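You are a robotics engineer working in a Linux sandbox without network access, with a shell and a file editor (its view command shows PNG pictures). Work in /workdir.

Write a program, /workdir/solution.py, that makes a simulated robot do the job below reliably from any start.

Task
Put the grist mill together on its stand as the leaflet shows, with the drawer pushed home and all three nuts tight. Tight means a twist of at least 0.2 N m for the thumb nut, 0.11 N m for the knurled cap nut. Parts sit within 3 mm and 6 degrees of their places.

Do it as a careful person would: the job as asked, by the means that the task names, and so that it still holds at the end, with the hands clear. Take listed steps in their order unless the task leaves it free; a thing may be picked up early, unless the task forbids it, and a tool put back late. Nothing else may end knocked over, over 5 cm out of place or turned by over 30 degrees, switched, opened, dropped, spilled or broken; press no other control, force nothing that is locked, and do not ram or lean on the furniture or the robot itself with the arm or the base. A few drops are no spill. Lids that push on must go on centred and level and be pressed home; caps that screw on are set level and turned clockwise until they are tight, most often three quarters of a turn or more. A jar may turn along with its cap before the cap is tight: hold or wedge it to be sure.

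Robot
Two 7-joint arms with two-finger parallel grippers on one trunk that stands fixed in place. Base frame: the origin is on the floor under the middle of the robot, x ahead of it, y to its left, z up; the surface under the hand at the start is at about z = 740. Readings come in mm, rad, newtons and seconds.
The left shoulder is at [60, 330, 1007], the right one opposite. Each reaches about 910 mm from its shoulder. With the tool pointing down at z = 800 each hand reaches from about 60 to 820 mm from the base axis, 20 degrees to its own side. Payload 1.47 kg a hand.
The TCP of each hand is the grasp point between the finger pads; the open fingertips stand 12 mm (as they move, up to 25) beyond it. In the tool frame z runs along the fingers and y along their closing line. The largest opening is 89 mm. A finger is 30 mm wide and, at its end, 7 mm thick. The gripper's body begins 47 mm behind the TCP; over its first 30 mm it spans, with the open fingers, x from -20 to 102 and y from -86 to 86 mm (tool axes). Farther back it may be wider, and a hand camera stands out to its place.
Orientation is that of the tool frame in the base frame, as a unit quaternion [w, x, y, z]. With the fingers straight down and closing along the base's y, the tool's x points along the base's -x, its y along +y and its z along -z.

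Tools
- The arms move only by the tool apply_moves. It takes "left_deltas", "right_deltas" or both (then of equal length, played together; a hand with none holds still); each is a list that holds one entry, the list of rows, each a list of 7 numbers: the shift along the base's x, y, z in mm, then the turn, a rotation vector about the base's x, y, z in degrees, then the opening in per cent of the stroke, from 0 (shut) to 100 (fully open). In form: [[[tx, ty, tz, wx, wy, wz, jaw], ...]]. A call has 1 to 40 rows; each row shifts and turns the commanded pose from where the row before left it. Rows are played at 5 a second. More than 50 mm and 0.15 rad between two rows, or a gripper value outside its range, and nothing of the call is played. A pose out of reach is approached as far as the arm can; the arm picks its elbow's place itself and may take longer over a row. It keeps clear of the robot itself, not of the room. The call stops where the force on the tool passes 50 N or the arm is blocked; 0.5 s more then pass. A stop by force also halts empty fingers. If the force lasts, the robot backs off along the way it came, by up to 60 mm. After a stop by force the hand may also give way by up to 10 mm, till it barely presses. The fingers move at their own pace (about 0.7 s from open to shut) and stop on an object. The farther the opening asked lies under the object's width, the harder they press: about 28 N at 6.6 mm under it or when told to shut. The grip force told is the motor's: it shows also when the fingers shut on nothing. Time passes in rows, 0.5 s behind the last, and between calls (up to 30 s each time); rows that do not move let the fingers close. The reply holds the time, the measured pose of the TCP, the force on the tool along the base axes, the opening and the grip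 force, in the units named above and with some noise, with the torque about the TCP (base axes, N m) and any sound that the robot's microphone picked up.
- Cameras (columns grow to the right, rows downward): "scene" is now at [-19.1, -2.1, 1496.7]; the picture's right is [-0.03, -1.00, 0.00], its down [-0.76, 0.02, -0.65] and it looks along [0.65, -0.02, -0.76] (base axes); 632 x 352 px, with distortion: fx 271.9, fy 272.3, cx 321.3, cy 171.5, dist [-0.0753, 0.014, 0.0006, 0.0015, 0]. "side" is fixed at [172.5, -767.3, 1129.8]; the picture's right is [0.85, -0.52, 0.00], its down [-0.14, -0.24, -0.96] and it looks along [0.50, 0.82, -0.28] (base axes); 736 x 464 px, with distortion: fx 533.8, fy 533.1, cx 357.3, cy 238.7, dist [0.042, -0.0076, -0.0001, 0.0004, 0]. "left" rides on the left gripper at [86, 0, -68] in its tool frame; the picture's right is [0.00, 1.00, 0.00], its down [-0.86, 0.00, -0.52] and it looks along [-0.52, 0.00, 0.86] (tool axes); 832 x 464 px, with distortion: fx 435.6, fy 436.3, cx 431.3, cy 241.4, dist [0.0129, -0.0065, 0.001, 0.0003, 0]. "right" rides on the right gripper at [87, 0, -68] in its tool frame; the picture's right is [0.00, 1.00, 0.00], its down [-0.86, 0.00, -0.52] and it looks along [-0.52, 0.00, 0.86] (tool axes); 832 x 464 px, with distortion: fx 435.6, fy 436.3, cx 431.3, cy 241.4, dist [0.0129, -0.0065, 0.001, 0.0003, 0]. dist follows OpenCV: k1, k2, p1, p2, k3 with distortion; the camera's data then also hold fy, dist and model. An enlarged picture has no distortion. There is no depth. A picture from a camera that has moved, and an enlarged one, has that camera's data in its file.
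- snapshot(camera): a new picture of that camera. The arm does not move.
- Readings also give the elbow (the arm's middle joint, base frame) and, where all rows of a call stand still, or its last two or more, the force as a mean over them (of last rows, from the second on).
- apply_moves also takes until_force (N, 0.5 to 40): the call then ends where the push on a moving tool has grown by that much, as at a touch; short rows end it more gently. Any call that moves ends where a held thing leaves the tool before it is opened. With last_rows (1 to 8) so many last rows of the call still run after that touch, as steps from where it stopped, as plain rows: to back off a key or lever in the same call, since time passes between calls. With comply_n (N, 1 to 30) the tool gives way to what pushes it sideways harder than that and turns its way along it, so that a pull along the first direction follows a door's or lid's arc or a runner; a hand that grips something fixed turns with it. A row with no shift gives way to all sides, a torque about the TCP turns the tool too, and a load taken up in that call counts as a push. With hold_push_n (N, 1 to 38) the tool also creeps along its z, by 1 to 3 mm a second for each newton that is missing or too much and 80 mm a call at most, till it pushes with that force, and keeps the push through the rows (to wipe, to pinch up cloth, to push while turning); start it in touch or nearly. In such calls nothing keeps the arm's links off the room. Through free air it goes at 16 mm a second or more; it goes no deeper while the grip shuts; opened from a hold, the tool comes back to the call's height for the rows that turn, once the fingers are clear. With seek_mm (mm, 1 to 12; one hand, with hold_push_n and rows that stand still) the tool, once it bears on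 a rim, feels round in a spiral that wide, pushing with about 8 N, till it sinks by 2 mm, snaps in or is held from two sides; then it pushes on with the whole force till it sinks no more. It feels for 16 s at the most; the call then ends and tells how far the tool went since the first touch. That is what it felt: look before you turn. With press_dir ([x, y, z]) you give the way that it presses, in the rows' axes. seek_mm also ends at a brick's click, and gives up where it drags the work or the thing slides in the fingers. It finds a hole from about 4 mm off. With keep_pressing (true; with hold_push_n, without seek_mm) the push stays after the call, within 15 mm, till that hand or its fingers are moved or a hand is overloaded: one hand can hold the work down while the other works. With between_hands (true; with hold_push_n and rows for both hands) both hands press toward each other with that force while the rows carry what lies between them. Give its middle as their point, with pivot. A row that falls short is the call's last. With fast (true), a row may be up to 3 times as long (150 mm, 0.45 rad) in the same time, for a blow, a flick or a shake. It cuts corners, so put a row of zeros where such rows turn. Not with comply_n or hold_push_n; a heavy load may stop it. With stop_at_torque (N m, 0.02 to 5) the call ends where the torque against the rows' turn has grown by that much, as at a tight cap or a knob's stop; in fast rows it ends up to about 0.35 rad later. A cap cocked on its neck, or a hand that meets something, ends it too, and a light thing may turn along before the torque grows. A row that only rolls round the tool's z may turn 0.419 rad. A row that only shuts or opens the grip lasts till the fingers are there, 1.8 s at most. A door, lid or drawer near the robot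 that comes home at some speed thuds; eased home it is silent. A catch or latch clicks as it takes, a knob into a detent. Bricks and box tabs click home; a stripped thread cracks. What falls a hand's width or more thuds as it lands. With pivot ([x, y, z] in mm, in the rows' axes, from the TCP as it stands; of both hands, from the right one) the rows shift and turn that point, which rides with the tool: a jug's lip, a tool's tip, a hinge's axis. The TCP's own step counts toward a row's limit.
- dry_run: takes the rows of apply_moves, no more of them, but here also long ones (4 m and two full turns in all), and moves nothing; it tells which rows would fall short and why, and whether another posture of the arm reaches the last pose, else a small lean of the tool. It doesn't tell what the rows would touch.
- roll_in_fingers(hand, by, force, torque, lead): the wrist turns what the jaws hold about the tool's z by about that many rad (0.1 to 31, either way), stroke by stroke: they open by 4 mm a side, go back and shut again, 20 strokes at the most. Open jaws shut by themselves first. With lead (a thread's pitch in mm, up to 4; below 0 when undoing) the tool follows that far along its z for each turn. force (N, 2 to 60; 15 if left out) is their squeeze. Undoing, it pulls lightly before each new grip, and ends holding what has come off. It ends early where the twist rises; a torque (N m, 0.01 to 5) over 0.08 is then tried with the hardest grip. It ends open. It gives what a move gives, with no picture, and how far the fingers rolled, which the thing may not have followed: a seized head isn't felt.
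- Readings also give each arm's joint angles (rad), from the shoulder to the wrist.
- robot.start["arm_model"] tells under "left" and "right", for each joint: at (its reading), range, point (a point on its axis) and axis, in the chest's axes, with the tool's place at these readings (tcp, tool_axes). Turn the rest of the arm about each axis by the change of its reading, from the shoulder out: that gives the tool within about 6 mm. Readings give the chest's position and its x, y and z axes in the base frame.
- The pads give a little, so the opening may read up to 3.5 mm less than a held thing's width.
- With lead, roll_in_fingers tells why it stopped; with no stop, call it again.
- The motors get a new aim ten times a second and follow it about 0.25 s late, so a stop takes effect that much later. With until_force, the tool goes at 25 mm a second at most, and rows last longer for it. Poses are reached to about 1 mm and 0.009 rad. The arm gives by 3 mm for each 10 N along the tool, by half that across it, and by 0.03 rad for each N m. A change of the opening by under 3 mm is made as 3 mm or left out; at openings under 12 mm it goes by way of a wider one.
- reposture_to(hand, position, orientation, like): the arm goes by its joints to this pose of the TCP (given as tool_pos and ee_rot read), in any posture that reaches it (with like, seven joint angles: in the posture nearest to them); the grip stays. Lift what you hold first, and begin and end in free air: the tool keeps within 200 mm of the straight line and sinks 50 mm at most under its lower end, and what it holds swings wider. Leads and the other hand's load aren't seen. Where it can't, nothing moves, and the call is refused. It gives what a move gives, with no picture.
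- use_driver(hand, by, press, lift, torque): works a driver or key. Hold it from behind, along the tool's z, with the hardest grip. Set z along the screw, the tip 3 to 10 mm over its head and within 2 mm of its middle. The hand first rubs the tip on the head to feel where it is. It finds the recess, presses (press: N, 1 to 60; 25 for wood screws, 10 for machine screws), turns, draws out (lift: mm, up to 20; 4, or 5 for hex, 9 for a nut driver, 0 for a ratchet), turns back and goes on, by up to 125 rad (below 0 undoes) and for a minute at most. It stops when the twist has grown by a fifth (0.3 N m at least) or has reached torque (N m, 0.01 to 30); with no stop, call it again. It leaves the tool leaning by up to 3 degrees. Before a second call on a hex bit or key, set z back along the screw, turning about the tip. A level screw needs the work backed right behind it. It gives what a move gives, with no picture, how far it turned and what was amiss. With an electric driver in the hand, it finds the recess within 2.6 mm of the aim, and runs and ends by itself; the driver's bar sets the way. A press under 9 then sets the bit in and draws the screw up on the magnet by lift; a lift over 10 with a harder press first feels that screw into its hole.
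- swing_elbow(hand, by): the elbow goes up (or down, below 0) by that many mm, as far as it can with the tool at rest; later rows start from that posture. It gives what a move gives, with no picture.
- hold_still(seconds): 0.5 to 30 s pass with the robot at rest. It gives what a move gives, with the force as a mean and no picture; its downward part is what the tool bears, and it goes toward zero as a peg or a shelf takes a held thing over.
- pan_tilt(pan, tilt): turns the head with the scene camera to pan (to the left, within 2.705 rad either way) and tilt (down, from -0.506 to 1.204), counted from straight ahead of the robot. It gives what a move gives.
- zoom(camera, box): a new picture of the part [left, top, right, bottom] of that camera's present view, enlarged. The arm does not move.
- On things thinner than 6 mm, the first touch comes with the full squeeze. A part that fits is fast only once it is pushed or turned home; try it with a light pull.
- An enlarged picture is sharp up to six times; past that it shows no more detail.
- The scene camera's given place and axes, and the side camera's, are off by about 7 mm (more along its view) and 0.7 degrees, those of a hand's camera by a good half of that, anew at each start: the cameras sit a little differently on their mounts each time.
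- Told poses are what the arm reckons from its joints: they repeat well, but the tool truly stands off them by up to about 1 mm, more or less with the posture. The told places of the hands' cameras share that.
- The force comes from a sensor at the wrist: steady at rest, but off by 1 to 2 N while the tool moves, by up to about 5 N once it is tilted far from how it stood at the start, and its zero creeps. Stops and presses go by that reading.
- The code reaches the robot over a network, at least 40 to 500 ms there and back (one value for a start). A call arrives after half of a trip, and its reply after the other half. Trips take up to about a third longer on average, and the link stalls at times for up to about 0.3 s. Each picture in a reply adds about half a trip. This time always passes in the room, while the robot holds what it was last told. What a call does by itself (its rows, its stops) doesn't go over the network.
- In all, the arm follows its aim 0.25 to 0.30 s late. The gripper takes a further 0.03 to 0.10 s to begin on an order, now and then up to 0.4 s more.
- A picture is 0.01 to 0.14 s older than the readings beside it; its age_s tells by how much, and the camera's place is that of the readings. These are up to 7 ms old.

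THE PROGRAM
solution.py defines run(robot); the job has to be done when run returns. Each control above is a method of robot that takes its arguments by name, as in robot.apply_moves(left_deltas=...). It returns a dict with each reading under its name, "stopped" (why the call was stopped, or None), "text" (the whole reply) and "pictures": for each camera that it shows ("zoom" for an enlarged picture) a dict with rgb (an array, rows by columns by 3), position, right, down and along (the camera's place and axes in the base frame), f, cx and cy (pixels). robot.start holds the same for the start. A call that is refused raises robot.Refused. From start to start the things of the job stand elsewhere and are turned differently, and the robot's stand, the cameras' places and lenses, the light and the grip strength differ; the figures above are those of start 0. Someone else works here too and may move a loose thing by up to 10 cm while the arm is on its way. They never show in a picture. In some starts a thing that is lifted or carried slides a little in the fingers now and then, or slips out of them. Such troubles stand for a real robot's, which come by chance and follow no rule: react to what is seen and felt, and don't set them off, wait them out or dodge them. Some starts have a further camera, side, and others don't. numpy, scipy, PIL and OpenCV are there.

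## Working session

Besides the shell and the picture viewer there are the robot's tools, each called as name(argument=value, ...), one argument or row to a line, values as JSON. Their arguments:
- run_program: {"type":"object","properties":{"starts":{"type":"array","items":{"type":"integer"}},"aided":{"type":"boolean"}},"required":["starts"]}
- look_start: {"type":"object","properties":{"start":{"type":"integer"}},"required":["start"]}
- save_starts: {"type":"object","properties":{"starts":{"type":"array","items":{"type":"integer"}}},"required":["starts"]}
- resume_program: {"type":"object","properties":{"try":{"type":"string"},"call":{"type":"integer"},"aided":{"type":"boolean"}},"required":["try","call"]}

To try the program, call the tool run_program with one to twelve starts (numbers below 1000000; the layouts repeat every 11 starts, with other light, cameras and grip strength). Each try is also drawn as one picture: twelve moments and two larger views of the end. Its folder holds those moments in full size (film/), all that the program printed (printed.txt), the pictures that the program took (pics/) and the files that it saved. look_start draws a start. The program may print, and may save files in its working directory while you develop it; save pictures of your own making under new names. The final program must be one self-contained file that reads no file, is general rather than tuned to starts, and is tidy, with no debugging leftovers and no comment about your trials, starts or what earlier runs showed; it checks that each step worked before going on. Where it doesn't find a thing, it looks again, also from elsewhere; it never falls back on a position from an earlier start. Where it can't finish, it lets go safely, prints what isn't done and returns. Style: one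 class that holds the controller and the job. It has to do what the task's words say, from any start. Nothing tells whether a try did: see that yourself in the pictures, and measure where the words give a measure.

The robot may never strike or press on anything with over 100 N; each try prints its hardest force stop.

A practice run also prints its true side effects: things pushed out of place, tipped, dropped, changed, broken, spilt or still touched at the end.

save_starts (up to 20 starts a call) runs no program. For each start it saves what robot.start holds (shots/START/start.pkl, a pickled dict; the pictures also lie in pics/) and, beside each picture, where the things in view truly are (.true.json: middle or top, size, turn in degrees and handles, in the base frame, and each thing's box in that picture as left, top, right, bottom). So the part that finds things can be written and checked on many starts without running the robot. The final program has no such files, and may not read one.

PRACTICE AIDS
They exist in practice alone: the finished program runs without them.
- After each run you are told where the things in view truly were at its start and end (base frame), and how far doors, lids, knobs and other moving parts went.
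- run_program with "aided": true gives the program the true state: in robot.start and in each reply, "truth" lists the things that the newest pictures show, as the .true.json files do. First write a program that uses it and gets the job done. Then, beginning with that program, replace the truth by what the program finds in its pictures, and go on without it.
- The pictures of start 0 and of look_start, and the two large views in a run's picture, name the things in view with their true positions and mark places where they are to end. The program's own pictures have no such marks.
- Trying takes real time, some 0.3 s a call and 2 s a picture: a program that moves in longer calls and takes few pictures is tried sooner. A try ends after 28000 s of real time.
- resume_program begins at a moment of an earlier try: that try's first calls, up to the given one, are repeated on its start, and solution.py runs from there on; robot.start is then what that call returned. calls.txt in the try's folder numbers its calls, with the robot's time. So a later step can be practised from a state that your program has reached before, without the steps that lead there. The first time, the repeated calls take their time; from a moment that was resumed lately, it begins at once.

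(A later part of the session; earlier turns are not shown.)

```bash
cd /workdir; cat src/d_vision.py src/f_find.py
```

```text
# ---------------------------------------------------------------- fitting models to pictures

SEEN = 0.3


def view_of(picture):
    """A picture without distortion, with its camera's pose and lens."""
    camera = shift(*picture["position"])
    camera[:3, :3] = Rotation.from_matrix(np.stack([picture[k] for k in ("right", "down", "along")], 1)).as_matrix()
    lens = np.array([[picture["f"], 0, picture["cx"]], [0, picture.get("fy", picture["f"]), picture["cy"]], [0, 0, 1]])
    rgb = np.ascontiguousarray(picture["rgb"])
    if "dist" in picture:
        rgb = cv2.undistort(rgb, lens, np.array(picture["dist"], float))
    image = np.log(cv2.GaussianBlur(rgb.astype(np.float32), (0, 0), 0.9) + 25)
    return Record(rgb=rgb, image=image, lens=lens, camera=camera, screens=[], slopes={})


def project(view, points, camera=None):
    local = carry(inverse(view.camera if camera is None else camera), points) @ view.lens.T
    return local[..., :2] / np.maximum(local[..., 2:], 1.0)


def magnification(view, point):
    """Pixels per mm at a point."""
    return view.lens[0, 0] / max(30.0, (point - view.camera[:3, 3]) @ view.camera[:3, 2])


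def sample(image, pixels):
    flat = pixels.reshape(-1, 2).astype(np.float32)
    padded = np.resize(flat, (-(-len(flat) // 1000) * 1000, 2)).reshape(-1, 1000, 2)
    values = cv2.remap(image, padded, None, cv2.INTER_LINEAR, borderMode=cv2.BORDER_REPLICATE)
    return values.reshape(-1, image.shape[2])[:len(flat)].reshape(*pixels.shape[:-1], -1)


def hidden(solids, points, eye):
    """Which points the solids hide from the eye."""
    rays = eye - points
    length = np.linalg.norm(rays, axis=1, keepdims=True)
    rays, blocked = rays / length, np.zeros(len(points), bool)
    for solid in solids:
        start, heading = (points - solid.pose[:3, 3]) @ solid.pose[:3, :3], rays @ solid.pose[:3, :3] + 1e-9
        crossings = np.stack([(side * solid.half - start) / heading for side in BOTH])
        enter = np.maximum(crossings.min(0).max(1), 0.8)
        leave = np.minimum(crossings.max(0).min(1), length[:, 0] - 30)
        near = np.flatnonzero((leave > enter) & ~blocked)
        steps = enter[near, None] + (leave - enter)[near, None] * np.linspace(0, 1, 24) ** 1.5
        blocked[near] = (distance([solid], points[near, None] + rays[near, None] * steps[..., None]) < -0.25).any(1)
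    return blocked


def visible_edges(view, model, pose):
    """Place in the model's frame, pixel, image normal and length in pixels of each edge sample that the view shows."""
    eye = view.camera[:3, 3]
    samples = outline(model, carry(inverse(pose), eye))
    points = carry(pose, samples[:, :3])
    pixels = project(view, points)
    tangents = 10 * (project(view, carry(pose, samples[:, :3] + 0.1 * samples[:, 3:])) - pixels)
    lengths = np.linalg.norm(tangents, axis=1) + 1e-9
    shown = ((pixels > 6) & (pixels < np.array(view.image.shape[1::-1]) - 7)).all(1)
    shown[shown] = ~hidden(moved(pose, model.solids) + view.screens, points[shown], eye)
    return samples[shown, :3], pixels[shown], (tangents[:, ::-1] * [1, -1] / lengths[:, None])[shown], lengths[shown]


def slopes(view, blur):
    """Each pixel's edge direction as a doubled angle, of length about one on any clear edge."""
    blur = 0.7 * 1.4 ** max(0, round(math.log(blur / 0.7, 1.4)))
    if blur not in view.slopes:
        smooth = cv2.GaussianBlur(view.image, (0, 0), blur)
        gx, gy = (cv2.Sobel(smooth, -1, dx, 1 - dx) * (blur + 0.7) / 4 for dx in (1, 0))
        xx, xy, yy = (gx * gx).sum(2), (gx * gy).sum(2), (gy * gy).sum(2)
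        view.slopes[blur] = np.stack([xx - yy, 2 * xy], 2) / (xx + yy + 0.15 ** 2)[..., None]
    return view.slopes[blur]


def doubled(normals):
    return np.stack([normals[:, 0] ** 2 - normals[:, 1] ** 2, 2 * normals[:, 0] * normals[:, 1]], 1)


def search(views, model, poses, reach, rise=0):
    """The poses, each slid by up to reach and raised by up to rise (mm) to suit the pictures' edges, the best first."""
    scale = max(magnification(view, poses[0][:3, 3]) for view in views)
    stride = max(1 / scale, reach / 10)
    ticks = np.arange(-math.ceil(reach / stride), math.ceil(reach / stride) + 1) * stride
    slides = np.stack(np.meshgrid(ticks, ticks, np.arange(0, rise + 0.1, 2 * stride)), -1).reshape(-1, 3)
    found = []
    for pose in poses:
        scores, count = np.zeros(len(slides)), 12
        for view in views:
            points, pixels, normals, _ = visible_edges(view, model, pose)
            if len(points) >= 12:
                middle = carry(pose, points.mean(0))
                step = stride * magnification(view, middle)
                moves = np.round((project(view, middle + slides) - project(view, middle)) / step)
                _, first, index = np.unique(moves @ [1e4, 1], return_index=True, return_inverse=True)
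                edges = sample(slopes(view, 0.6 * step), pixels + step * moves[first, None])
                scores += np.einsum("gpk,pk->g", edges, doubled(normals))[index]
                count += len(points)
        found.append((scores.max() / count, shift(*slides[scores.argmax()]) @ pose if count > 12 else pose))
    return [pose for _, pose in sorted(found, key=lambda pair: -pair[0])]


def nearest_edges(view, pixels, normals, reach):
    """Offset and weight of the likeliest edge within reach (pixels) of each sample."""
    offsets = np.arange(-math.ceil(reach) - 1, math.ceil(reach) + 1.1, 0.5)
    along = normals[:, ::-1] * [1, -1]
    centres = pixels[:, None] + offsets[:, None] * normals[:, None]
    change = sum(sample(view.image, centres + (step * along + normals)[:, None])
                 - sample(view.image, centres + (step * along - normals)[:, None]) for step in (-2, 0, 2))
    strength = np.linalg.norm(change, axis=-1) / 3
    before, middle, after = strength[:, :-2], strength[:, 1:-1], strength[:, 2:]
    peaks = np.where((middle >= before) & (middle > after), middle, 0)
    best = (np.sqrt(peaks) * np.exp(-(offsets[1:-1] / reach) ** 2)).argmax(1)
    rows = np.arange(len(pixels))
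    a, b, c = before[rows, best], middle[rows, best], after[rows, best]
    found = offsets[1:-1][best] + 0.25 * np.clip((a - c) / np.minimum(a - 2 * b + c, -1e-6), -1, 1)
    return found, np.clip((peaks[rows, best] - 0.03) / 0.09, 0, 1)


def least_squares(residuals, start, weights, scale, prior):
    """Robust Gauss-Newton; prior holds each unknown's spread about zero."""
    values, prior = np.array(start, float), np.maximum(prior, 1e-4)
    for _ in range(4):
        now = residuals(values)
        jacobian = np.stack([(residuals(values + 0.01 * unit) - now) / 0.01 for unit in np.eye(len(values))], 1)
        trust = weights / (1 + (now / scale) ** 2) ** 2
        normal = jacobian.T @ (jacobian * trust[:, None]) + np.diag(prior ** -2.0)
        values -= np.linalg.solve(normal, jacobian.T @ (trust * now) + values * prior ** -2.0)
    return values


def nudge(values):
    return shift(*values[:3]) @ spin(values[3:])


def match_edges(view, model, pose, reach):
    """The model's visible edge samples with the picture's edges that lie within reach (mm); None if too few show."""
    points, pixels, normals, lengths = visible_edges(view, model, pose)
    if len(points) < 12:
        return None
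    scale = magnification(view, carry(pose, points.mean(0)))
    reach = max(2.0 / scale, reach)
    offsets, clarity = nearest_edges(view, pixels, normals, reach * scale)
    return Record(view=view, points=points, pixels=pixels + offsets[:, None] * normals, normals=normals, scale=scale, reach=reach,
                  lengths=lengths / scale, clarity=clarity, weights=clarity * 20 / len(points) / (0.08 + 0.15 / scale) ** 2)


def misfit(match, pose, camera=None):
    """How far (mm) each matched edge sample lies beside its edge."""
    return ((project(match.view, carry(pose, match.points), camera) - match.pixels) * match.normals).sum(1) / match.scale


def refine(views, model, pose, spread, frame=None, reaches=(1.5, 1.0, 0.6, 0.4)):
    """Lay the model on the pictures' edges, moving it about a frame by about the spread (three mm, three degrees).

    The score is the share of its edges that the pictures bear out; the evidence weighs their length against the rest's.
    """
    frame = pose if frame is None else frame
    inner, values = inverse(frame) @ pose, np.zeros(6)
    for reach in reaches:
        matches = [match for match in (match_edges(view, model, pose, reach) for view in views) if match]
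        if not matches:
            return Record(kind=model, pose=pose, score=0.0, evidence=-np.inf)
        values = least_squares(lambda v: np.concatenate([misfit(match, frame @ nudge(v) @ inner) for match in matches]), values,
                               np.concatenate([match.weights for match in matches]), matches[0].reach / 2, spread)
        pose = frame @ nudge(values) @ inner
    slack = 0.25 if len(views) == 1 else 0.45
    support = np.concatenate([match.clarity * np.exp(-(misfit(match, pose) / (slack + 0.7 / match.scale)) ** 2) for match in matches])
    return Record(kind=model, pose=pose, score=float(support.mean()), matches=matches,
                  evidence=np.concatenate([match.lengths for match in matches]) @ (support - SEEN) / len(matches))


# ---------------------------------------------------------------- finding things in pictures from above

CELL = 1.5
PLAN_CORNER, PLAN_SIZE = np.array([50.0, -760.0]), (710, 1020)
OVERHEAD = np.array([0, 0, 1e5])


def uncovered(view):
    """The pixels that none of the view's screens cover."""
    mask = np.zeros(view.image.shape[:2], np.float32)
    mask[6:-6, 6:-6] = 1
    for solid in view.screens:
        corners = np.clip(project(view, skin([solid], 25)), -1e4, 1e4).round().astype(np.int32)
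        cv2.fillConvexPoly(mask, cv2.convexHull(corners), 0)
    return cv2.erode(mask, np.ones((5, 5)))


def overlaid(views, layers, height):
    """The mean of the views' layers in each cell of the plane at a height over the table; a layer's last channel is its weight."""
    cells = np.array([[0, CELL, PLAN_CORNER[0]], [CELL, 0, PLAN_CORNER[1]], [0, 0, TABLE + height], [0, 0, 1]])
    total = sum(cv2.warpPerspective(layer, view.lens @ inverse(view.camera)[:3] @ cells, PLAN_SIZE[::-1],
                                    flags=cv2.INTER_LINEAR | cv2.WARP_INVERSE_MAP) for view, layer in zip(views, layers))
    return total[..., :-1] / (total[..., -1:] + 0.3)


def ground_plan(views):
    """A function of the height over the table: the views' mean edge direction in each cell of that plane."""
    layers = []
    for view in views:
        directions = (slopes(view, 0.7) @ [1, -1j]) * complex(*view.camera[:2, 0]) ** 2
        layers.append(np.float32(np.dstack([directions.real, directions.imag, np.ones(directions.shape)]) * uncovered(view)[..., None]))
    return functools.lru_cache(maxsize=None)(lambda height: overlaid(views, layers, height).view(np.complex64).ravel())


def leftovers(views, frame, bounds, radius, count):
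    """Places on a level patch where the views show a thing of about that radius besides their screens, each with its weight."""
    layers = []
    for view in views:
        mask = uncovered(view)
        edges = cv2.GaussianBlur(np.linalg.norm(slopes(view, 0.7), axis=2) * mask, (0, 0), 3)
        layers.append(np.dstack([np.sqrt(edges) * mask, mask]))
    cells = np.insert(PLAN_CORNER + CELL * np.indices(PLAN_SIZE).transpose(1, 2, 0), 2, frame[2, 3], 2)
    inside = distance(moved(frame, [block(*bounds, -1, 1)]), cells) < 0
    busy = np.maximum(overlaid(views, layers, frame[2, 3] + 8 - TABLE)[..., 0] - 0.35, 0) * inside
    busy = cv2.GaussianBlur(cv2.morphologyEx(busy, cv2.MORPH_OPEN, np.ones((4, 4))), (0, 0), 0.6 * radius / CELL)
    places = []
    while len(places) < count and busy.max() > 0.002:
        places.append((busy.max(), cells[np.unravel_index(busy.argmax(), PLAN_SIZE)]))
        busy[np.linalg.norm(cells - places[-1][1], axis=2) < radius + 12] = 0
    return places


def sightings(plane, model, rest, yaws, count):
    """The likeliest few poses of a model that lies on the table as at rest, turned by one of the yaws."""
    samples = outline(model, carry(inverse(rest), OVERHEAD))
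    points, tangents = carry(rest, samples[:, :3]), samples[:, 3:] @ rest[:3, :3].T
    shown = (np.abs(tangents[:, 2]) < 0.8) & ~hidden(moved(rest, model.solids), points, OVERHEAD)
    points, tangents = points[shown], tangents[shown, 0] + 1j * tangents[shown, 1]
    busy = (np.abs(plane(2 * round(points[:, 2].min() / 2) + 4)) > 0.25).reshape(PLAN_SIZE).astype(np.uint8)
    busy = cv2.morphologyEx(cv2.morphologyEx(busy, cv2.MORPH_OPEN, np.ones((2, 2))), cv2.MORPH_CLOSE, np.ones((45, 45)))
    lattice = np.zeros(PLAN_SIZE, bool)
    stride = 1 if len(yaws) == 1 else 2
    lattice[75:-75:stride, 75:-75:stride] = True
    cells = np.flatnonzero(lattice & (busy > 0))
    scores = np.zeros((len(yaws), len(cells)), np.float32)
    for row, yaw in zip(scores, yaws):
        offsets = np.round(carry(turn(yaw), points)[:, :2] / CELL).astype(int) @ [PLAN_SIZE[1], 1]
        expected = -np.exp(-2j * (np.angle(tangents) + math.radians(yaw))).astype(np.complex64)
        for offset, height, direction in zip(offsets, 2 * np.round(points[:, 2] / 2), expected):
            row += (plane(height).take(cells + offset, mode="clip") * direction).real
    places = PLAN_CORNER + CELL * np.stack(np.unravel_index(cells, PLAN_SIZE), 1)
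    poses = []
    for _ in range(count if len(cells) else 0):
        row, column = np.unravel_index(scores.argmax(), scores.shape)
        poses.append(upright(*places[column], TABLE, yaws[row]) @ rest)
        alike = np.abs(wrap(np.array(yaws) - yaws[row])) < 45
        scores[np.ix_(alike, np.hypot(*(places - places[column]).T) < 12)] = -np.inf
    return poses


def wrong_tint(view, model, pose):
    """From 0 to 1, how far a thing's colour is from the model's, which is warmer or cooler than the table."""
    under, table = sample(view.image, project(view, carry(pose, skin(model.solids, 4)))), view.image[::8, ::8]
    warmth = np.median(under[:, 0] - under[:, 2]) - np.median(table[..., 0] - table[..., 2])
    return np.clip((0.1 - warmth) * model.tint / 0.15, 0, 1)


def confirm(views, model, pose):
    """A pose on the table as the views together give it, and how well they bear it out."""
    found = refine(views, model, pose, [2, 2, 0, 0, 0, 4], shift(*pose[:3, 3]), (3.5, 2, 1.5))
    if found.score:
        found.score -= 0.25 * np.mean([wrong_tint(match.view, model, found.pose) for match in found.matches])
    return found


def locate(view, part, reach, yaws):
    """A part's fit to one picture, slid level by up to reach and turned about the vertical by one of the yaws."""
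    middle = shift(*(part.pose[:3, 3] if standing(part.pose) else extent(part.kind, part.pose)[0]))
    start = search([view], part.kind, [middle @ turn(yaw) @ inverse(middle) @ part.pose for yaw in yaws], reach)[0]
    return refine([view], part.kind, start, [3, 3, 0, 0, 0, 3 * (part.kind.period > 0 or not standing(part.pose))], middle)


def still_there(views, part):
    found = confirm(views, part.kind, part.pose)
    return found.score > 0.4 and np.linalg.norm((found.pose - part.pose)[:3, 3]) < 3


def attitudes(kind, floor):
    """For each way in which a part can rest on the floor, that pose about its middle and the yaws that give it all its looks."""
    middle, radius = extent(kind, np.eye(4))
    stride = min(15, round(240 / radius))
    return [(lying(kind, rest @ shift(*-middle), floor),
             range(0, 360 if abs(rest[2, 2]) < 0.99 else kind.period if kind.period > 60 else 1, stride))
            for rest in [np.eye(4)] + kind.rests]


def jiggle(views, kind, pose):
    """A part's pose in any attitude near the given one; a long part may also be slid along and turned end for end."""
    middle, radius = extent(kind, np.eye(4))
    middle, axes = shift(*middle), np.eye(3)[np.ptp(kind.hull, axis=0).argsort()]
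    rounds = [[spin(angle * axis) for axis in (np.zeros(3), *axes, *-axes)] for angle in (24, 12, 12, 6)]
    if radius > 40:
        rounds.insert(-1, [shift(*(along * axes[2])) @ spin(flip * axes[0]) for along in range(-32, 33, 4) for flip in (0, 180)])
    for changes in rounds:
        pose = search(views, kind, [shift(z=-4) @ pose @ middle @ one @ inverse(middle) for one in changes], 5, 8)[0]
    return pose


def pin_down(views, kind, point):
    """The ways in which a part may lie near a point: at rest on the level of that point, or propped on something."""
    (middle, radius), floor, resting, propped = extent(kind, np.eye(4)), point[2], [], []
    centre, reaches = shift(*middle), (3, 2, 1.5, 1, 0.7)

    def prop(pose):
        propped.append(refine(views, kind, pose, [3, 3, 3, 5, 5, 5], pose @ centre, reaches))

    for rest, yaws in attitudes(kind, floor):
        poses = [upright(*point[:2], 0, yaw) @ rest for yaw in yaws]
        for pose in search(views, kind, poses, 12 + radius / 2)[:3]:
            fit = refine(views, kind, pose, [3, 3, 0.3, 0.1, 0.1, 5], shift(*carry(pose, middle)), reaches)
            fit.pose, fit.evidence = lying(kind, fit.pose, floor), 1.2 * fit.evidence
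            resting.append(fit)
        for pose in search(views, kind, poses, 12 + radius / 2, 42)[:3]:
            prop(jiggle(views, kind, pose))
    for angle in (20, 7, 7, 7, 7):
        best = max(propped, key=lambda fit: fit.evidence).pose @ centre
        for axis in (*np.eye(3), *-np.eye(3)):
            prop(best @ spin(angle * axis) @ inverse(centre))
    for fit in resting + propped:
        fit.evidence *= 1 - 0.5 * np.mean([wrong_tint(view, kind, fit.pose) for view in views])
        fit.pose = max(fit.pose @ symmetries(kind), key=lambda pose: round(pose[2, 2], 6))
    return resting + propped


def depth_into(a, b):
    """How deep two parts lie in one another; below zero where they are apart."""
    return -min(distance(solids_of([p]), carry(q.pose, q.kind.hull)).min() for p, q in ((a, b), (b, a)))


def overlap(a, b):
    (middle, radius), (other, more) = extent(a.kind, a.pose), extent(b.kind, b.pose)
    return np.linalg.norm(middle - other) < radius + more and (depth_into(a, b) > 1 or np.hypot(*(middle - other)[:2]) < 12)


def likeliest(candidates, wanted):
    """The candidates that together explain the most, with no more of a kind than are wanted and no two in one place."""
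    candidates = [one for one in candidates if one.score > SEEN]
    if not candidates:
        return []
    rules = [([one.kind is kind for one in candidates], wanted.count(kind)) for kind in wanted]
    rules += [([one in pair for one in candidates], 1) for pair in itertools.combinations(candidates, 2) if overlap(*pair)]
    rows, limits = zip(*rules)
    chosen = milp([SEEN - one.score for one in candidates], integrality=1, bounds=(0, 1),
                  constraints=(np.array(rows, float), 0, limits)).x
    return [one for one, share in zip(candidates, chosen) if share > 0.5]


def find_rack(views):
    poses = sightings(ground_plan(views), RACK, np.eye(4), range(0, 360, 3), 4)
    return max((confirm(views, RACK, pose) for pose in poses), key=lambda found: found.score)


def find_parts(views, rack, wanted):
    """Those of the wanted kinds that stand upright on the table or in the rack."""
    plane, candidates = ground_plan(views), []
    for kind in dict.fromkeys(wanted):
        yaws = range(0, kind.period, 4) if kind.period > 60 else [0]
        poses = [pose for pose in sightings(plane, kind, np.eye(4), yaws, 8) if not overlap(rack, Record(kind=kind, pose=pose))]
        poses += [rack.pose @ slot for other, slot in RACK_SLOTS if other is kind]
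        candidates += [confirm(views, kind, pose) for pose in poses]
    return likeliest(candidates, wanted)
```

```bash
cd /workdir; ls runs/024_start51 | grep -v pkl | head -30; ls runs/024_start51 | wc -l; tail -c 1500 runs/024_start51/printed.txt; echo; tail -n 8 runs/024_start51/log.txt | cut -c1-300; echo ------; ls runs/024_start58 | grep -v pkl | head -30; ls runs/024_start58 | wc -l; tail -c 1500 runs/024_start58/printed.txt; tail -n 8 runs/024_start58/log.txt | cut -c1-300; cat dev/wrap.py; cat dev/ctx.sh; cat dev/ed.py
```

```text
log.txt
pics
printed.txt
solution.py
state_0000.pk
state_0003.pk
state_0051.pk
31

#74 t99 repos r  -> [ 361.6 -330.4 1067.3] w88.8 F[-0.3, 0.0, -0.4] j7 0.59 [ 0.73 -1.25 -0.43  2.7  -0.7   1.2 ]
#76 look right
#77 t102 repos r  -> [ 531.9 -229.4 1067.1] w88.8 F[-0.8, 0.0, -0.5] j7 0.37 [ 0.24 -0.35  0.    2.31 -0.2   0.67]
#79 look right
#80 t106 repos r  -> [ 711.8 -328.6 1067.8] w88.8 F[-0.5, 0.3, -0.7] j7 -0.00 [ 0.01  0.2  -0.01  1.71  0.01  0.69]
#82 look right
#83 t109 repos r  -> [ 711.6 -130.7 1068.2] w88.8 F[-0.7, -0.1, -0.7] j7 0.48 [ 0.32  0.33  0.03  1.52 -0.26  0.79]
#85 look right
------
log.txt
pics
printed.txt
solution.py
state_0000.pk
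state_0003.pk
state_0041.pk
state_0072.pk
30
#75 t139 repos l  -> [521.7  -3.7 825.4] w51.6 F[0.4, -0.5, 0.2] j7 -1.59 [ 0.6   0.49  0.03  1.8  -0.02  0.85]
#77 look left
    fit cone 0.57 d [-0.2 -0.4  0. ] r[ 0.  -0.   0.9]
#78 t142 apply l[0. 0. 0. 0. 0. 0.]  -> [521.7  -3.2 825.9] w51.6 F[0.4, -0.4, 0.1] j7 -1.59 
#79 t143 repos l  -> [522.   -2.9 825.2] w51.6 F[0.4, -0.6, 0.0] j7 -1.78 [ 0.59  0.49  0.04  1.8  -0.02  0.84]
#81 look left
    fit cone 0.52 d [0.2 0.1 0. ] r[ 0.  -0.   0.1]
#82 t156 apply l[  0.2   0.1 -10.    0.    0.    0.1]  -> [522.3  -2.2 815.7] w51.6 F[0.6, -0.3, 0.0] j7 -1.78 


import pickle, time, os, traceback, sys, types
sys.modules['devmod'] = types.ModuleType('devmod'); sys.modules['devmod'].Record = Record; Record.__module__ = 'devmod'
np.set_printoptions(precision=2, suppress=True, linewidth=200)
def fmt(T): return '%s r%s' % (T[:3, 3].round(1), rotation_between(np.eye(4), T).round(1))
KINDS = dict(drawer=DRAWER, sieve=SIEVE, bush=BUSH, spindle=SPINDLE, cone=CONE, worm=WORM, housing=HOUSING, ring=RING, hopper=HOPPER, sleeve=SLEEVE, bar=BAR, cap=CAP, nut=NUT, crank=CRANK, rack=RACK)
def name_of(kind): return next(n for n, k in KINDS.items() if k is kind)
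LOG = open('log.txt', 'a', buffering=1)
def log(*a): LOG.write(' '.join(map(str, a)) + '\n')
real_print = print
def print(*a): log('PRINT', *a); real_print('#%d' % Dev.me.n, *a)
real_refine = refine
def refine(view, model, pose, spread, *a, **k):
    r = real_refine(view, model, pose, spread, *a, **k)
    if Dev.me.loud:
        log('    fit %s %.2f d %s' % ('stand' if model is STAND else name_of(model), r.score, fmt(shift(*(r.pose - pose)[:3, 3]) @ spin(rotation_between(pose, r.pose)))))
        Dev.me.fits.append(('stand' if model is STAND else name_of(model), r.pose, r.score))
    return r


real_pin = pin_down
def pin_down(views, kind, point):
    R = real_pin(views, kind, point); r = max(R, key=lambda f: f.evidence); log('    pin %s score %.2f ev %.1f %s' % (name_of(kind), r.score, r.evidence, fmt(r.pose))); return R


class Packer(pickle.Pickler):
    def persistent_id(self, obj):
        if isinstance(obj, Record):
            for n, k in KINDS.items():
                if k is obj: return ('k', n)
            for i, s in enumerate(LEAFLET):
                if s is obj: return ('s', i)
class Unpacker(pickle.Unpickler):
    def persistent_load(self, pid): return KINDS[pid[1]] if pid[0] == 'k' else LEAFLET[pid[1]]


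class Dev(Mill):
    n = 0
    tag = 'start'
    truth = []
    loud = False
    meta = None
    skip = 0

    def __init__(self, robot):
        Dev.me = self; self.fits = []
        Mill.__init__(self, robot)

    def call(self, control, **a):
        try:
            r = Mill.call(self, control, **a)
        except self.robot.Refused as e:
            log('REFUSED', control, e); raise
        self.n += 1
        h = a.get('hand') or a.get('camera') or ('left' if 'left_deltas' in a else 'right')
        if control in ('snapshot', 'zoom'):
            self.last_picture = list(r['pictures'].values())[0]
            if 'truth' in r: self.truth = r['truth']
        elif control not in ('hold_still', 'dry_run', 'pan_tilt'):
            rows = a.get(h + '_deltas', [[]])[0]
            opts = ','.join('%s=%s' % (k[:7], v) for k, v in a.items() if 'deltas' not in k and k not in ('hand', 'position', 'orientation', 'like'))
            log('#%d t%.0f %s %s%s %s -> %s w%.1f F%s j7 %.2f %s' % (self.n, r['time_s'], control[:5], h[0], np.sum(rows, 0)[:6].round(1) if rows else '', opts, self.tool(h)[:3, 3].round(1), r[h + '_gripper_width'], r[h + '_ft_force'], r[h + '_joint angles'][6], (str(np.array(r[h + '_joint angles'])[:6]) if control == 'reposture_to' else '') + (r['stopped'] or '').replace('the force on the tool changed by as much as was asked; the commanded pose now lies on the row\'s line, as far along as the tool got', 'TOUCH')))
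        if control not in ('snapshot', 'zoom', 'dry_run'):
            extra = [l for l in r['text'].split('\n') if not l.startswith(('left_', 'right_', 'time_s', 'chest', 'head', 'stopped', 'stops so far', 'truth')) and 'joints allow' not in l and l.strip()]
            if extra: log('     TEXT', extra)
        return r

    def flush(self):
        if self.meta:
            slim = lambda p: p and Record(**{k: v for k, v in vars(p).items() if k != 'matches'})
            self.meta.update(loose=[slim(p) for p in self.meta['loose']], rack=slim(self.meta['rack']), fitted={n: slim(p) for n, p in self.meta['fitted'].items()})
            with open('%04d.pkl' % self.meta['n'], 'wb') as f: Packer(f).dump(self.meta)
        self.meta = None

    def look(self, hand, *a, **k):
        self.flush()
        view = Mill.look(self, hand, *a, **k)
        self.fits = []
        self.meta = dict({k: v for k, v in self.last_picture.items() if k != 'rgb'}, n=self.n, tag=self.tag, hand=hand, tool=view.tool, camera=view.camera, w=self.opening(hand), mount=self.mounts[hand], stand=self.stand, truth=self.truth,
                         held=self.held[hand] and Record(**vars(self.held[hand])), fits=self.fits, loose=[Record(**vars(p)) for p in self.loose], fitted={n: Record(**vars(p)) for n, p in self.fitted.items()}, rack=self.rack)
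        log('#%d look %s' % (self.n, hand))
        load = self.held[hand]
        for t in self.truth if load else ():
            c = extent(load.kind, view.tool @ load.in_hand)[0]
            if name_of(load.kind) in t['name'] and np.linalg.norm(c - t['centre']) < 40: log('    TRUTH held', t['name'], np.array(t['centre']) - c, 'yaw', t['yaw'], 'tilt', t['tilt'])
        return view

    def quiet(name):
        def method(self, *a, **k):
            was, self.loud = self.loud, False; t = time.process_time()
            try: return getattr(Mill, name)(self, *a, **k)
            finally:
                self.loud = was
                log('== %s %s %.0fs cpu; stand %s; missing %s;' % (name, a, time.process_time() - t, fmt(self.stand), [name_of(k) for k in self.missing()][:5]), ', '.join('%s %s %.2f' % (name_of(p.kind), fmt(p.pose), getattr(p, 'score', 0)) for p in (self.loose if name == 'survey' else self.loose[-1:])))
        return method
    survey, calibrate, find_stand, examine = quiet('survey'), quiet('calibrate'), quiet('find_stand'), quiet('examine')

    def fetch(self, planner):
        plan = Mill.fetch(self, planner)
        log('== fetched %s %s lean %d cost %.1f width %.1f' % (name_of(plan.part.kind), plan.hand, plan.lean, plan.cost, plan.grip.width))
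        return plan

    def actions(self):
        self.names = [name for name, _ in Mill.actions(self)]
        return Mill.actions(self)[self.skip:]

    def persist(self, name, action):
        self.tag, self.loud, self.skip = name, True, self.names.index(name)
        log('==== %s (call %d)' % (name, self.n))
        self.checkpoint()
        return Mill.persist(self, name, action)

    def checkpoint(self):
        for p in self.parts() + [self.rack] * bool(self.rack): vars(p).pop('matches', None)
        state = {k: v for k, v in vars(self).items() if k not in ('robot', 'last_picture', 'readings', 'truth', 'meta', 'fits')}
        with open('state_%04d.pk' % self.n, 'wb') as f: Packer(f).dump(state)


def restore(robot, cls=Dev):
    import base64, io
    m = cls.__new__(cls); m.__dict__.update(Unpacker(io.BytesIO(base64.b64decode(STATE))).load()); m.robot = robot; m.readings = robot.start
    Dev.me = m; m.fits = []
    return m


def run(robot):
    m = restore(robot) if 'STATE' in globals() else Dev(robot)
    try: m.assemble()
    except Exception: log(traceback.format_exc()); raise
    finally: m.flush()
    real_print('calls', m.n, 'cpu %.0f' % time.process_time())
#!/bin/bash
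# ctx.sh run call before after
awk -v c="$2" -v b="${3:-12}" -v a="${4:-3}" '{ if (match($0,/^#[0-9]+/)) n=substr($0,2,RLENGTH-1)+0; if (n>=c-b && n<=c+a) print }' /workdir/runs/$1/log.txt | grep -v '^#[0-9]* look' | cut -c1-${W:-230}
def sub(f, a, b):
    f='/workdir/'+f; s=open(f).read(); assert s.count(a)==1, (f,s.count(a),a); open(f,'w').write(s.replace(a,b))
def between(f, a, b, new):
    """replace from marker a up to (not including) marker b"""
    f='/workdir/'+f; s=open(f).read(); assert s.count(a)==1, (f,s.count(a),a); i=s.index(a); j=s.index(b,i+1) if b else len(s); open(f,'w').write(s[:i]+new+s[j:])
```

```bash
cd /workdir; cat dev/at.py; cat dev/dry.py; cat /tmp/t7.py; cat dev/t_load.py; cat dev/t_ex.py; cat dev/lib.py
```

```text
"""A Mill without a robot, in the state of a logged look."""
import sys; sys.path.insert(0,'/workdir/dev')
from lib import *
def state_at(run, call=9999):
    d=rundir(run); f=[f for f in sorted(glob.glob(d+'/state_*.pk')) if int(f[-7:-3])<=call][-1]
    m=Mill.__new__(Mill); m.__dict__.update(Unpacker(open(f,'rb')).load())
    for a in m.arms.values():
        if not hasattr(a,'limits'): a.limits=np.array(a.range)+[.1,-.1] if hasattr(a,'range') else np.stack([a.low,a.high],1); a.limits[3,1]=ELBOW_FOLD
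    p=meta(looks(run,0,call)[-1]); m.loose,m.fitted,m.stand=p['loose'],p['fitted'],p['stand']; m.ready={}; m.rest_at(m.rests)
    return m
def part_of(m,name,k=0): return [p for p in m.loose if p.kind is KINDS[name]][k]
def explain(m,part,spots=None):
    room=m.room(m.parts(part)); offered=grips_offered(part); hover=lift_for(room,part); entry=0 if standing(part.pose) else 20
    spots=spots or list(m.free_spots(part))
    print(name_of(part.kind),fmt(part.pose),'grips',len(offered),'hover',hover)
    for lean in LEANS:
        out=[]
        for g in offered:
            hold=grip_pose(g,lean)
            if not can_pinch(part.kind,g,hold,entry): continue
            pts=hand_points(opening_for(g.width),g.width); swept=np.vstack([pts,pts-[0,0,entry,0]])
            tools=part.pose@symmetries(part.kind)@hold
            hc=hand_clearance(room,tools,swept).max()
            if hc<0: continue
            c=[stances(room,m.arms[h],tools,swept,hover)[0].min() for h in SIDES]
            pl=placings(part.kind,hold,pts,spots)
            out.append((min(c),hc,min([x[0] for x in pl],default=np.inf)))
        print(' lean',lean,'n',len(out),'best (pick,clear,place)',[tuple(np.round(o,1).tolist()) for o in sorted(out,key=lambda o:o[0]+o[2])[:3]])
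"""Kinematic rehearsal of the whole job on saved layouts (no pictures)."""
import sys; sys.path.insert(0,'/workdir/dev')
from lib import *
class Fake:
    class Refused(Exception): pass
class Dry(Mill):
    def __init__(s, n):
        r=Fake(); r.start=pickle.load(open(f'/workdir/shots/{n}/start.pkl','rb')); s.q={h:np.array(r.start[h+'_joint angles']) for h in SIDES}; s.w={h:89. for h in SIDES}
        s.layout=pickle.load(open(f'/workdir/dev/layout{n}.pk','rb')); s.notes=[]; s.grip=None
        Mill.__init__(s,r)
    def tool(s,h): return forward(s.arms[h],s.q[h])[0][0]
    def joints(s,h): return s.q[h]
    def opening(s,h): return s.w[h]
    def set_jaws(s,h,w): s.jaws[h]=s.w[h]=w
    def move(s,h,target,stride=20,**o):
        a=s.aims[h]; way=np.r_[target[:3,3]-a[:3,3],rotation_between(a,target)]
        if o.get('until_force')==15 and stride==5: target=shift(-29)@target
        for f in (.25,.5,.75,1):
            P=shift(*(a[:3,3]+f*(target[:3,3]-a[:3,3])))@spin(f*way[3:])@shift(*-a[:3,3])@a
            q,ok=solve(s.arms[h],P[None],[s.q[h]]); s.q[h]=q[0]
        if not ok[0] or abs(q[0,6])>3.0: s.notes.append('!!UNREACHED %s j7 %.2f'%(target[:3,3].round(0),q[0,6]))
        s.aims[h]=target
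    def reposture(s,h,j,splits=2): s.q[h]=np.array(j); s.aims[h]=s.havens[h]=s.tool(h)
    def call(s,c,**a): return dict(stopped='rose to the torque')
    def inspect(s,h,part,reach=7): return Record(pose=part.pose,score=.9)
    def take_aim(s,h,goal): return goal
    def check_load(s,h,view): pass
    def look(s,h,*a): return True
    def find_stand(s):
        if not s.look_down('right',630,-130): s.notes.append('!!no stand view')
        s.stand=s.layout[0]; s.fixtures=moved(s.stand,SURROUNDINGS)
        s.rest_at({hand: postures(s.arms[hand], shift(300, side * 360, 1100) @ hand_down(180, -20))[0][0] for hand, side in SIDES.items()})
    def calibrate(s):
        for hand in SIDES:
            s.set_jaws(hand,0); n=0
            for yaw, lean, reach in STAND_VIEWS:
                n+=bool(s.face([hand], [viewpoint(carry(s.stand,[0,0,20]), SIDES[hand] * (yaw + more), lean, reach) for more in (0, 20, -20, 40, -40)]))
            s.notes.append('cal%d'%n)
    def survey(s,offset=0):
        for h,side in SIDES.items():
            s.set_jaws(h,89)
            for x,y in SURVEY:
                if not s.look_down(h,x+offset,s.stand[1,3]+side*y): s.notes.append('no view %s %d %d'%(h,x,y))
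        if not s.rack:
            _,rack,parts=s.layout
            s.rack=Record(kind=RACK,pose=rack); s.fixtures=solids_of([s.rack]); s.loose=[Record(kind=KINDS[k],pose=p) for k,p in parts]
    def fetch(s,planner):
        plan=s.approach(planner); h,part=plan.hand,plan.part
        s.move(h,part.pose@plan.hold); s.w[h]=plan.grip.width; s.jaws[h]=0
        s.loose.remove(part); s.held[h]=Record(kind=part.kind,in_hand=inverse(plan.hold),grip=plan.grip); s.rise(h,plan.hover)
        s.notes.append('%s%s %d c%.0f'%(name_of(part.kind),'@'+h[0],plan.lean,plan.cost)); return plan
    def put_down(s,h,spots=()): s.notes[-1]+='(aside)'; Mill.put_down(s,h,spots)
    def find_crank(s,h):
        c=s.fitted['crank']
        if not s.face([h],[viewpoint(c.pose[:3,3],180+more,-31,230) for more in (0,30,-30)]): s.notes.append('!!no crank view')
        if getattr(s,'turned',0): c.pose=upright(*c.pose[:3,3],-30+yaw_of(s.stand))
        return yaw_of(inverse(s.stand)@c.pose)
    def tighten_cap(s,step): Mill.tighten_cap(s,step); s.tight=1; s.turned=0
    def take_stance(s,r,width,alone=True):
        if hasattr(r,'hover') and hasattr(r,'tool'): s.notes.append('[%s c%.1f tilt %.1f]'%(r.hand[0],r.cost,np.degrees(np.arccos(min(1,-r.tool[2,2]))))); s.turned=getattr(s,'tight',0)
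        return Mill.take_stance(s,r,width,alone)
if __name__=='__main__':
  for n in map(int,sys.argv[1:]):
    m=Dry(n); t=time.time()
    for name,action in m.actions():
        try: action()
        except Trouble as e: m.notes.append('!!%s: %s'%(name,e)); break
    print(n,'%.0fs'%(time.time()-t),', '.join(m.notes),flush=True)
import sys; sys.path.insert(0,'/workdir/dev')
from at import *
rows=[]
for d in sorted(glob.glob('/workdir/runs/024_*')):
    run=d.split('/')[-1]
    try: m=state_at(run,100)
    except Exception as e: print(run,e); continue
    last={}; tprev=0; ref=0
    T={int(l.split()[0]):float(l.split()[1]) for l in open(d+'/calls.txt') if l[0].isdigit()} if os.path.exists(d+'/calls.txt') else {}
    for l in open(d+'/log.txt'):
        if l.startswith('REFUSED'): ref+=1; print(run,l.strip())
        k=re.match(r'#(\d+) t(\d+) (\w+) ([lr])',l)
        if not k: continue
        h=k[4]
        if k[3]=='repos':
            j=re.search(r'j7 (\S+) \[(.*?)\]',l); q=np.r_[list(map(float,j[2].split())),float(j[1])]
            if h in last:
                P=forward(m.arms['left' if h=='l' else 'right'],np.linspace(last[h],q,20))[0][:,:3,3]
                u=P[-1]-P[0]; s=np.clip((P-P[0])@u/(u@u+1e-9),0,1); dev=np.linalg.norm(P-P[0]-s[:,None]*u,axis=1).max(); sink=min(P[0,2],P[-1,2])-P[:,2].min()
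                rows.append((dev,sink,np.abs(q-last[h]).max(),run,int(k[1])))
            last[h]=q
        elif '[0. 0. 0. 0. 0. 0.]' not in l: last.pop(h,None)
print(len(rows))
for r in sorted(rows,key=lambda r:-r[0])[:25]: print('dev %.0f sink %.0f dq %.1f'%r[:3],r[3:])
print()
for r in sorted(rows,key=lambda r:-r[1])[:10]: print('dev %.0f sink %.0f dq %.1f'%r[:3],r[3:])
"""Replay check_load on the logged take_aim looks."""
import sys; sys.path.insert(0,'/workdir/dev')
from at import *
import collections
S=collections.defaultdict(list); real=refine
def refine(*a,**k):
    r=real(*a,**k); got.append(r); return r
import lib; lib.refine=refine
for d in sorted(glob.glob('/workdir/runs/'+sys.argv[1]))[int(sys.argv[2])::2]:
    run=d.split('/')[-1]
    for f in looks(run):
        p=meta(f)
        if not p['held']: continue
        v=load(f); m=Mill.__new__(Mill); m.held={'h':Record(**vars(p['held']))}; v.screens+=solids_of(p['fitted'].values()); got=[]; before=p['held'].in_hand; kind=p['held'].kind
        try: m.check_load('h',v); ok=''
        except Trouble: ok='TROUBLE'
        now=m.held['h'].in_hand; sc=max(g.score for g in got); S[name_of(kind)].append(round(sc,2))
        c=extent(kind,v.tool@now)[0]; t=min((t for t in p['truth'] if name_of(kind) in t['name']),key=lambda t:np.linalg.norm(c-t['centre']),default=None)
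        ch=inverse(before)@now
        if ok or len(got)>2 or np.linalg.norm(ch[:3,3])>1.5 or tilt_of(v.tool@now)>3: print(v.name,name_of(kind),ok,'n',len(got),'sc %.2f'%sc,'change',fmt(ch),'tilt %.0f'%tilt_of(v.tool@now),'truth',t and ((t['centre']-c).round(1),t['tilt']),flush=True)
for k,v in S.items(): print(k,sorted(v))
"""Replay logged examine() calls."""
import sys; sys.path.insert(0,'/workdir/dev')
from at import *
def cases(pattern):
    out=[]
    for d in sorted(glob.glob('/workdir/runs/'+pattern)):
        ls=[]
        for l in open(d+'/log.txt'):
            k=re.match(r'#(\d+) look',l)
            if k: ls.append(int(k[1]))
            elif l.startswith('== examine'):
                p=np.array(eval(re.search(r'array\((\[.*?\])\)',l)[1])); out.append((d.split('/')[-1],p,ls[-3:])); ls=[]
            elif l.startswith(('==','PRINT')): ls=[]
    return out
def replay(run,point,ls):
    m=state_at(run,ls[-1]); vs=[load(run,n) for n in ls]; vs=[v for v in vs if v.lens[0,0]>500]
    m.look_round=lambda *a: vs; n=len(m.loose); miss=[name_of(k) for k in m.missing()]; t=time.time()
    truth={t['name']:t for v in vs for t in v.pic['truth']}
    known=[extent(p.kind,p.pose)[0] for p in m.parts()]
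    near=[t for t in truth.values() if any(k in t['name'] for k in miss) and np.linalg.norm((t['centre']-point)[:2])<70 and min(np.linalg.norm(k-t['centre']) for k in known)>9]
    m.examine(point); res=[]
    for p in m.loose[n:]:
        c=carry(p.pose,extent(p.kind,np.eye(4))[0]); tt=min((t for t in truth.values() if name_of(p.kind) in t['name']),key=lambda t:np.linalg.norm(c-t['centre']),default=None)
        dt=abs(tilt_of(p.pose)-tt['tilt']) if tt else 0
        if tt and p.kind.reversible: dt=min(dt,abs(180-tilt_of(p.pose)-tt['tilt']))
        res.append('%s%s d%s tilt %.0f/%s'%('' if tt and np.linalg.norm(c-tt['centre'])<4.5 and dt<6 else 'BAD ',name_of(p.kind),tt and (c-tt['centre']).round(1),tilt_of(p.pose),tt and tt['tilt']))
    print(run,ls[-1],point.round(0),miss[:3],'near',[(t['name'],(t['centre']-point).round(0)[:2].tolist()) for t in near],'->',res or ('MISSED' if near else '-'),'%.0fs'%(time.time()-t),flush=True)
    return m,vs,n
if __name__=='__main__':
    C=cases(sys.argv[1]); part=int(sys.argv[2])
    for i in [int(a) for a in sys.argv[3:]] or range(part,len(C),2):
        print(i,end=' '); replay(*C[i])
import glob, sys, pickle, time, json, os, re
exec(compile(''.join(open(f).read() for f in sorted(glob.glob('/workdir/src/[a-y]_*.py'))), '/tmp/all.py', 'exec'))
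open('/tmp/all.py', 'w').write(''.join(open(f).read() for f in sorted(glob.glob('/workdir/src/[a-y]_*.py'))))
from PIL import Image
np.set_printoptions(precision=2, suppress=True, linewidth=200)
def fmt(T): return '%s rot%s' % (T[:3, 3].round(2), rotation_between(np.eye(4), T).round(2))
class Unpacker(pickle.Unpickler):
    def find_class(self, module, name): return Record if name in ('Record', 'SimpleNamespace') else super().find_class(module, name)
    def persistent_load(self, pid): return KINDS[pid[1]] if pid[0] == 'k' else LEAFLET[pid[1]]
def rundir(run): return glob.glob('/workdir/runs/%s' % run.replace('_', '_start') if 'start' not in run else '/workdir/runs/' + run)[0]
@functools.lru_cache(None)
def pic_index(d): return [(f, json.load(open(f))) for f in sorted(glob.glob(d + '/pics/*.json')) if 'true' not in f]
def meta(f): return Unpacker(open(f, 'rb')).load()
def looks(run, a=0, b=9999): return [f for f in sorted(glob.glob(rundir(run) + '/[0-9]*.pkl')) if a <= int(os.path.basename(f)[:4]) <= b]
def load(f, n=None):
    if n is not None: f = '%s/%04d.pkl' % (rundir(f), n)
    p = meta(f)
    if 'rgb' not in p:
        num = lambda g: int(os.path.basename(g).split('_')[0])
        c = [g for g, j in pic_index(os.path.dirname(f)) if abs(j['f'] - p['f']) < .11 and np.abs(np.array(j['position']) - p['position']).max() < .11]
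        p['rgb'] = np.array(Image.open(min(c, key=lambda g: abs(num(g) - p['n']))[:-4] + 'png').convert('RGB'))
    elif p['rgb'].ndim < 3: p['rgb'] = cv2.imdecode(p['rgb'], 1)
    v = view_of(p); v.pic = p; v.name = f.split('/')[-2].replace('start', '') + ':' + f.split('/')[-1][:-4]; v.hand = p.get('hand')
    if 'camera' in p: v.camera = p['camera']; v.tool = p['tool']
    if 'w' in p:
        g = p['w']; v.screens = moved(p['tool'], [block(-16, 16, s * (g / 2 - .5), s * (g / 2 + 14), -50, fingertip(g) + 1) for s in BOTH])
    return v
def around(v, point, r, size=320):
    c = project(v, np.array(point, float)); k = size / 2 / (r * magnification(v, np.array(point, float)))
    im = v.rgb.astype(float); im = (255 * np.clip(im / np.percentile(im, 99), 0, 1) ** 0.7).astype(np.uint8)
    im = cv2.warpAffine(im, np.array([[k, 0, size / 2 - c[0] * k], [0, k, size / 2 - c[1] * k]]), (size, size), flags=cv2.INTER_CUBIC)
    cv2.putText(im, v.name, (4, 14), 0, 0.45, (255, 255, 0), 1); return im
def overlay(v, items, crop=None, size=None, colours=((0,255,0),(255,0,255),(0,200,255))):
    im = v.rgb.astype(float); im = (255 * np.clip(im / np.percentile(im, 99), 0, 1) ** 0.7).astype(np.uint8).copy()
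    P = [visible_edges(v, m, pose)[1] for m, pose in items]; A = np.array([[1., 0, 0], [0, 1, 0]])
    if crop:
        px = np.vstack(P) if P else []
        c, r = ((px.max(0) + px.min(0)) / 2, (px.max(0) - px.min(0)).max() / 2 * 1.15 + 20) if len(px) else (np.array(im.shape[1::-1]) / 2, 232)
        k = crop / 2 / r; A = np.array([[k, 0, crop / 2 - c[0] * k], [0, k, crop / 2 - c[1] * k]]); size = (crop, crop)
    elif size: A = A * size[0] / im.shape[1]
    if size:
        if A[0,0] < .8: im = cv2.GaussianBlur(im, (0,0), .4 / A[0,0])
        im = cv2.warpAffine(im, A, size, flags=cv2.INTER_LINEAR)
    for i, px in enumerate(P):
        for p in px @ A[:, :2].T + A[:, 2]: cv2.circle(im, (int(p[0] * 16), int(p[1] * 16)), 12, colours[i % len(colours)], -1, cv2.LINE_AA, 4)
    im = im.copy(); cv2.putText(im, getattr(v, 'name', ''), (4, 14), 0, 0.45, (255, 255, 0), 1)
    return im
def sheet(ims, cols, out='/workdir/v/a.png'):
    H = max(i.shape[0] for i in ims); W = max(i.shape[1] for i in ims)
    ims = [np.pad(i, ((0, H - i.shape[0]), (0, W - i.shape[1]), (0, 0))) for i in ims]
    while len(ims) % cols: ims.append(ims[0] * 0)
    Image.fromarray(np.vstack([np.hstack(ims[i:i + cols]) for i in range(0, len(ims), cols)])).save(out)
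KINDS = dict(drawer=DRAWER, sieve=SIEVE, bush=BUSH, spindle=SPINDLE, cone=CONE, worm=WORM, housing=HOUSING, ring=RING, hopper=HOPPER, sleeve=SLEEVE, bar=BAR, cap=CAP, nut=NUT, crank=CRANK, rack=RACK)
def kind_of(name): return next(k for n, k in KINDS.items() if n in name)
def name_of(kind): return next(n for n, k in KINDS.items() if k is kind)
def on_plane(view, pixel, point, normal):
    ray = view.camera[:3, :3] @ np.linalg.solve(view.lens, [*pixel, 1.0])
    return view.camera[:3, 3] + ray * ((point - view.camera[:3, 3]) @ normal) / (ray @ normal)
```

```bash
cd /workdir; export OMP_NUM_THREADS=1 OPENBLAS_NUM_THREADS=1; diff -rq src old/src_024; timeout 500 python3 /tmp/t7.py 2>&1 | cut -c1-260 | tail -60
```

```text
024_start53 REFUSED reposture_to it found no way there; nothing moved
024_start53 REFUSED reposture_to it found no way there; nothing moved
024_start53 REFUSED reposture_to it found no way there; nothing moved
024_start54 REFUSED reposture_to it found no way there; nothing moved
024_start54 REFUSED reposture_to it found no way there; nothing moved
024_start54 REFUSED reposture_to it found no way there; nothing moved
024_start56 REFUSED reposture_to it found no way there; nothing moved
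024_start56 REFUSED reposture_to it found no way there; nothing moved
024_start56 REFUSED reposture_to it found no way there; nothing moved
024_start56 REFUSED reposture_to it found no way there; nothing moved
024_start57 REFUSED reposture_to it found no way there; nothing moved
024_start59 REFUSED reposture_to it found no way there; nothing moved
024_start59 REFUSED reposture_to it found no way there; nothing moved
024_start60 REFUSED reposture_to it found no way there; nothing moved
024_start60 REFUSED reposture_to it found no way there; nothing moved
024_start60 REFUSED reposture_to it found no way there; nothing moved
024_start61 REFUSED reposture_to it found no way there; nothing moved
024_start62 REFUSED reposture_to it found no way there; nothing moved
024_start62 REFUSED reposture_to it found no way there; nothing moved
024_start62 REFUSED reposture_to it found no way there; nothing moved
024_start62 REFUSED reposture_to it found no way there; nothing moved
024_start62 REFUSED reposture_to it found no way there; nothing moved
024_start62 REFUSED reposture_to it found no way there; nothing moved
1303
dev 251 sink 0 dq 1.7 ('024_start59', 253)
dev 242 sink 0 dq 2.1 ('024_start53', 205)
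dev 214 sink 0 dq 2.2 ('024_start50', 343)
dev 200 sink 0 dq 2.4 ('024_start60', 676)
dev 198 sink 0 dq 2.1 ('024_start60', 417)
dev 198 sink 0 dq 2.4 ('024_start60', 747)
dev 197 sink 0 dq 2.2 ('024_start60', 488)
dev 196 sink 0 dq 2.4 ('024_start60', 818)
dev 189 sink 0 dq 2.3 ('024_start56', 239)
dev 186 sink 0 dq 1.9 ('024_start50', 207)
dev 186 sink 0 dq 1.9 ('024_start50', 212)
dev 181 sink 0 dq 1.9 ('024_start61', 212)
dev 181 sink 0 dq 1.9 ('024_start61', 207)
dev 180 sink 0 dq 2.4 ('024_start52', 362)
dev 180 sink 0 dq 2.2 ('024_start53', 464)
dev 177 sink 0 dq 2.1 ('024_start53', 277)
dev 172 sink 0 dq 2.5 ('024_start62', 490)
dev 170 sink 0 dq 2.0 ('024_start52', 309)
dev 168 sink 0 dq 1.9 ('024_start57', 503)
dev 167 sink 0 dq 2.3 ('024_start53', 487)
dev 166 sink 0 dq 2.4 ('024_start61', 135)
dev 166 sink 0 dq 1.9 ('024_start59', 178)
dev 166 sink 0 dq 2.3 ('024_start62', 185)
dev 164 sink 0 dq 2.4 ('024_start50', 135)
dev 162 sink 0 dq 2.0 ('024_start60', 768)

dev 111 sink 45 dq 3.1 ('024_start61', 604)
dev 137 sink 44 dq 4.8 ('024_start62', 515)
dev 59 sink 42 dq 1.7 ('024_start50', 145)
dev 45 sink 32 dq 2.1 ('024_start54', 311)
dev 43 sink 30 dq 1.8 ('024_start60', 283)
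dev 39 sink 27 dq 1.2 ('024_start60', 743)
dev 41 sink 26 dq 1.1 ('024_start61', 654)
dev 30 sink 26 dq 0.8 ('024_start53', 263)
dev 38 sink 26 dq 1.2 ('024_start60', 605)
dev 27 sink 26 dq 0.9 ('024_start60', 762)
```

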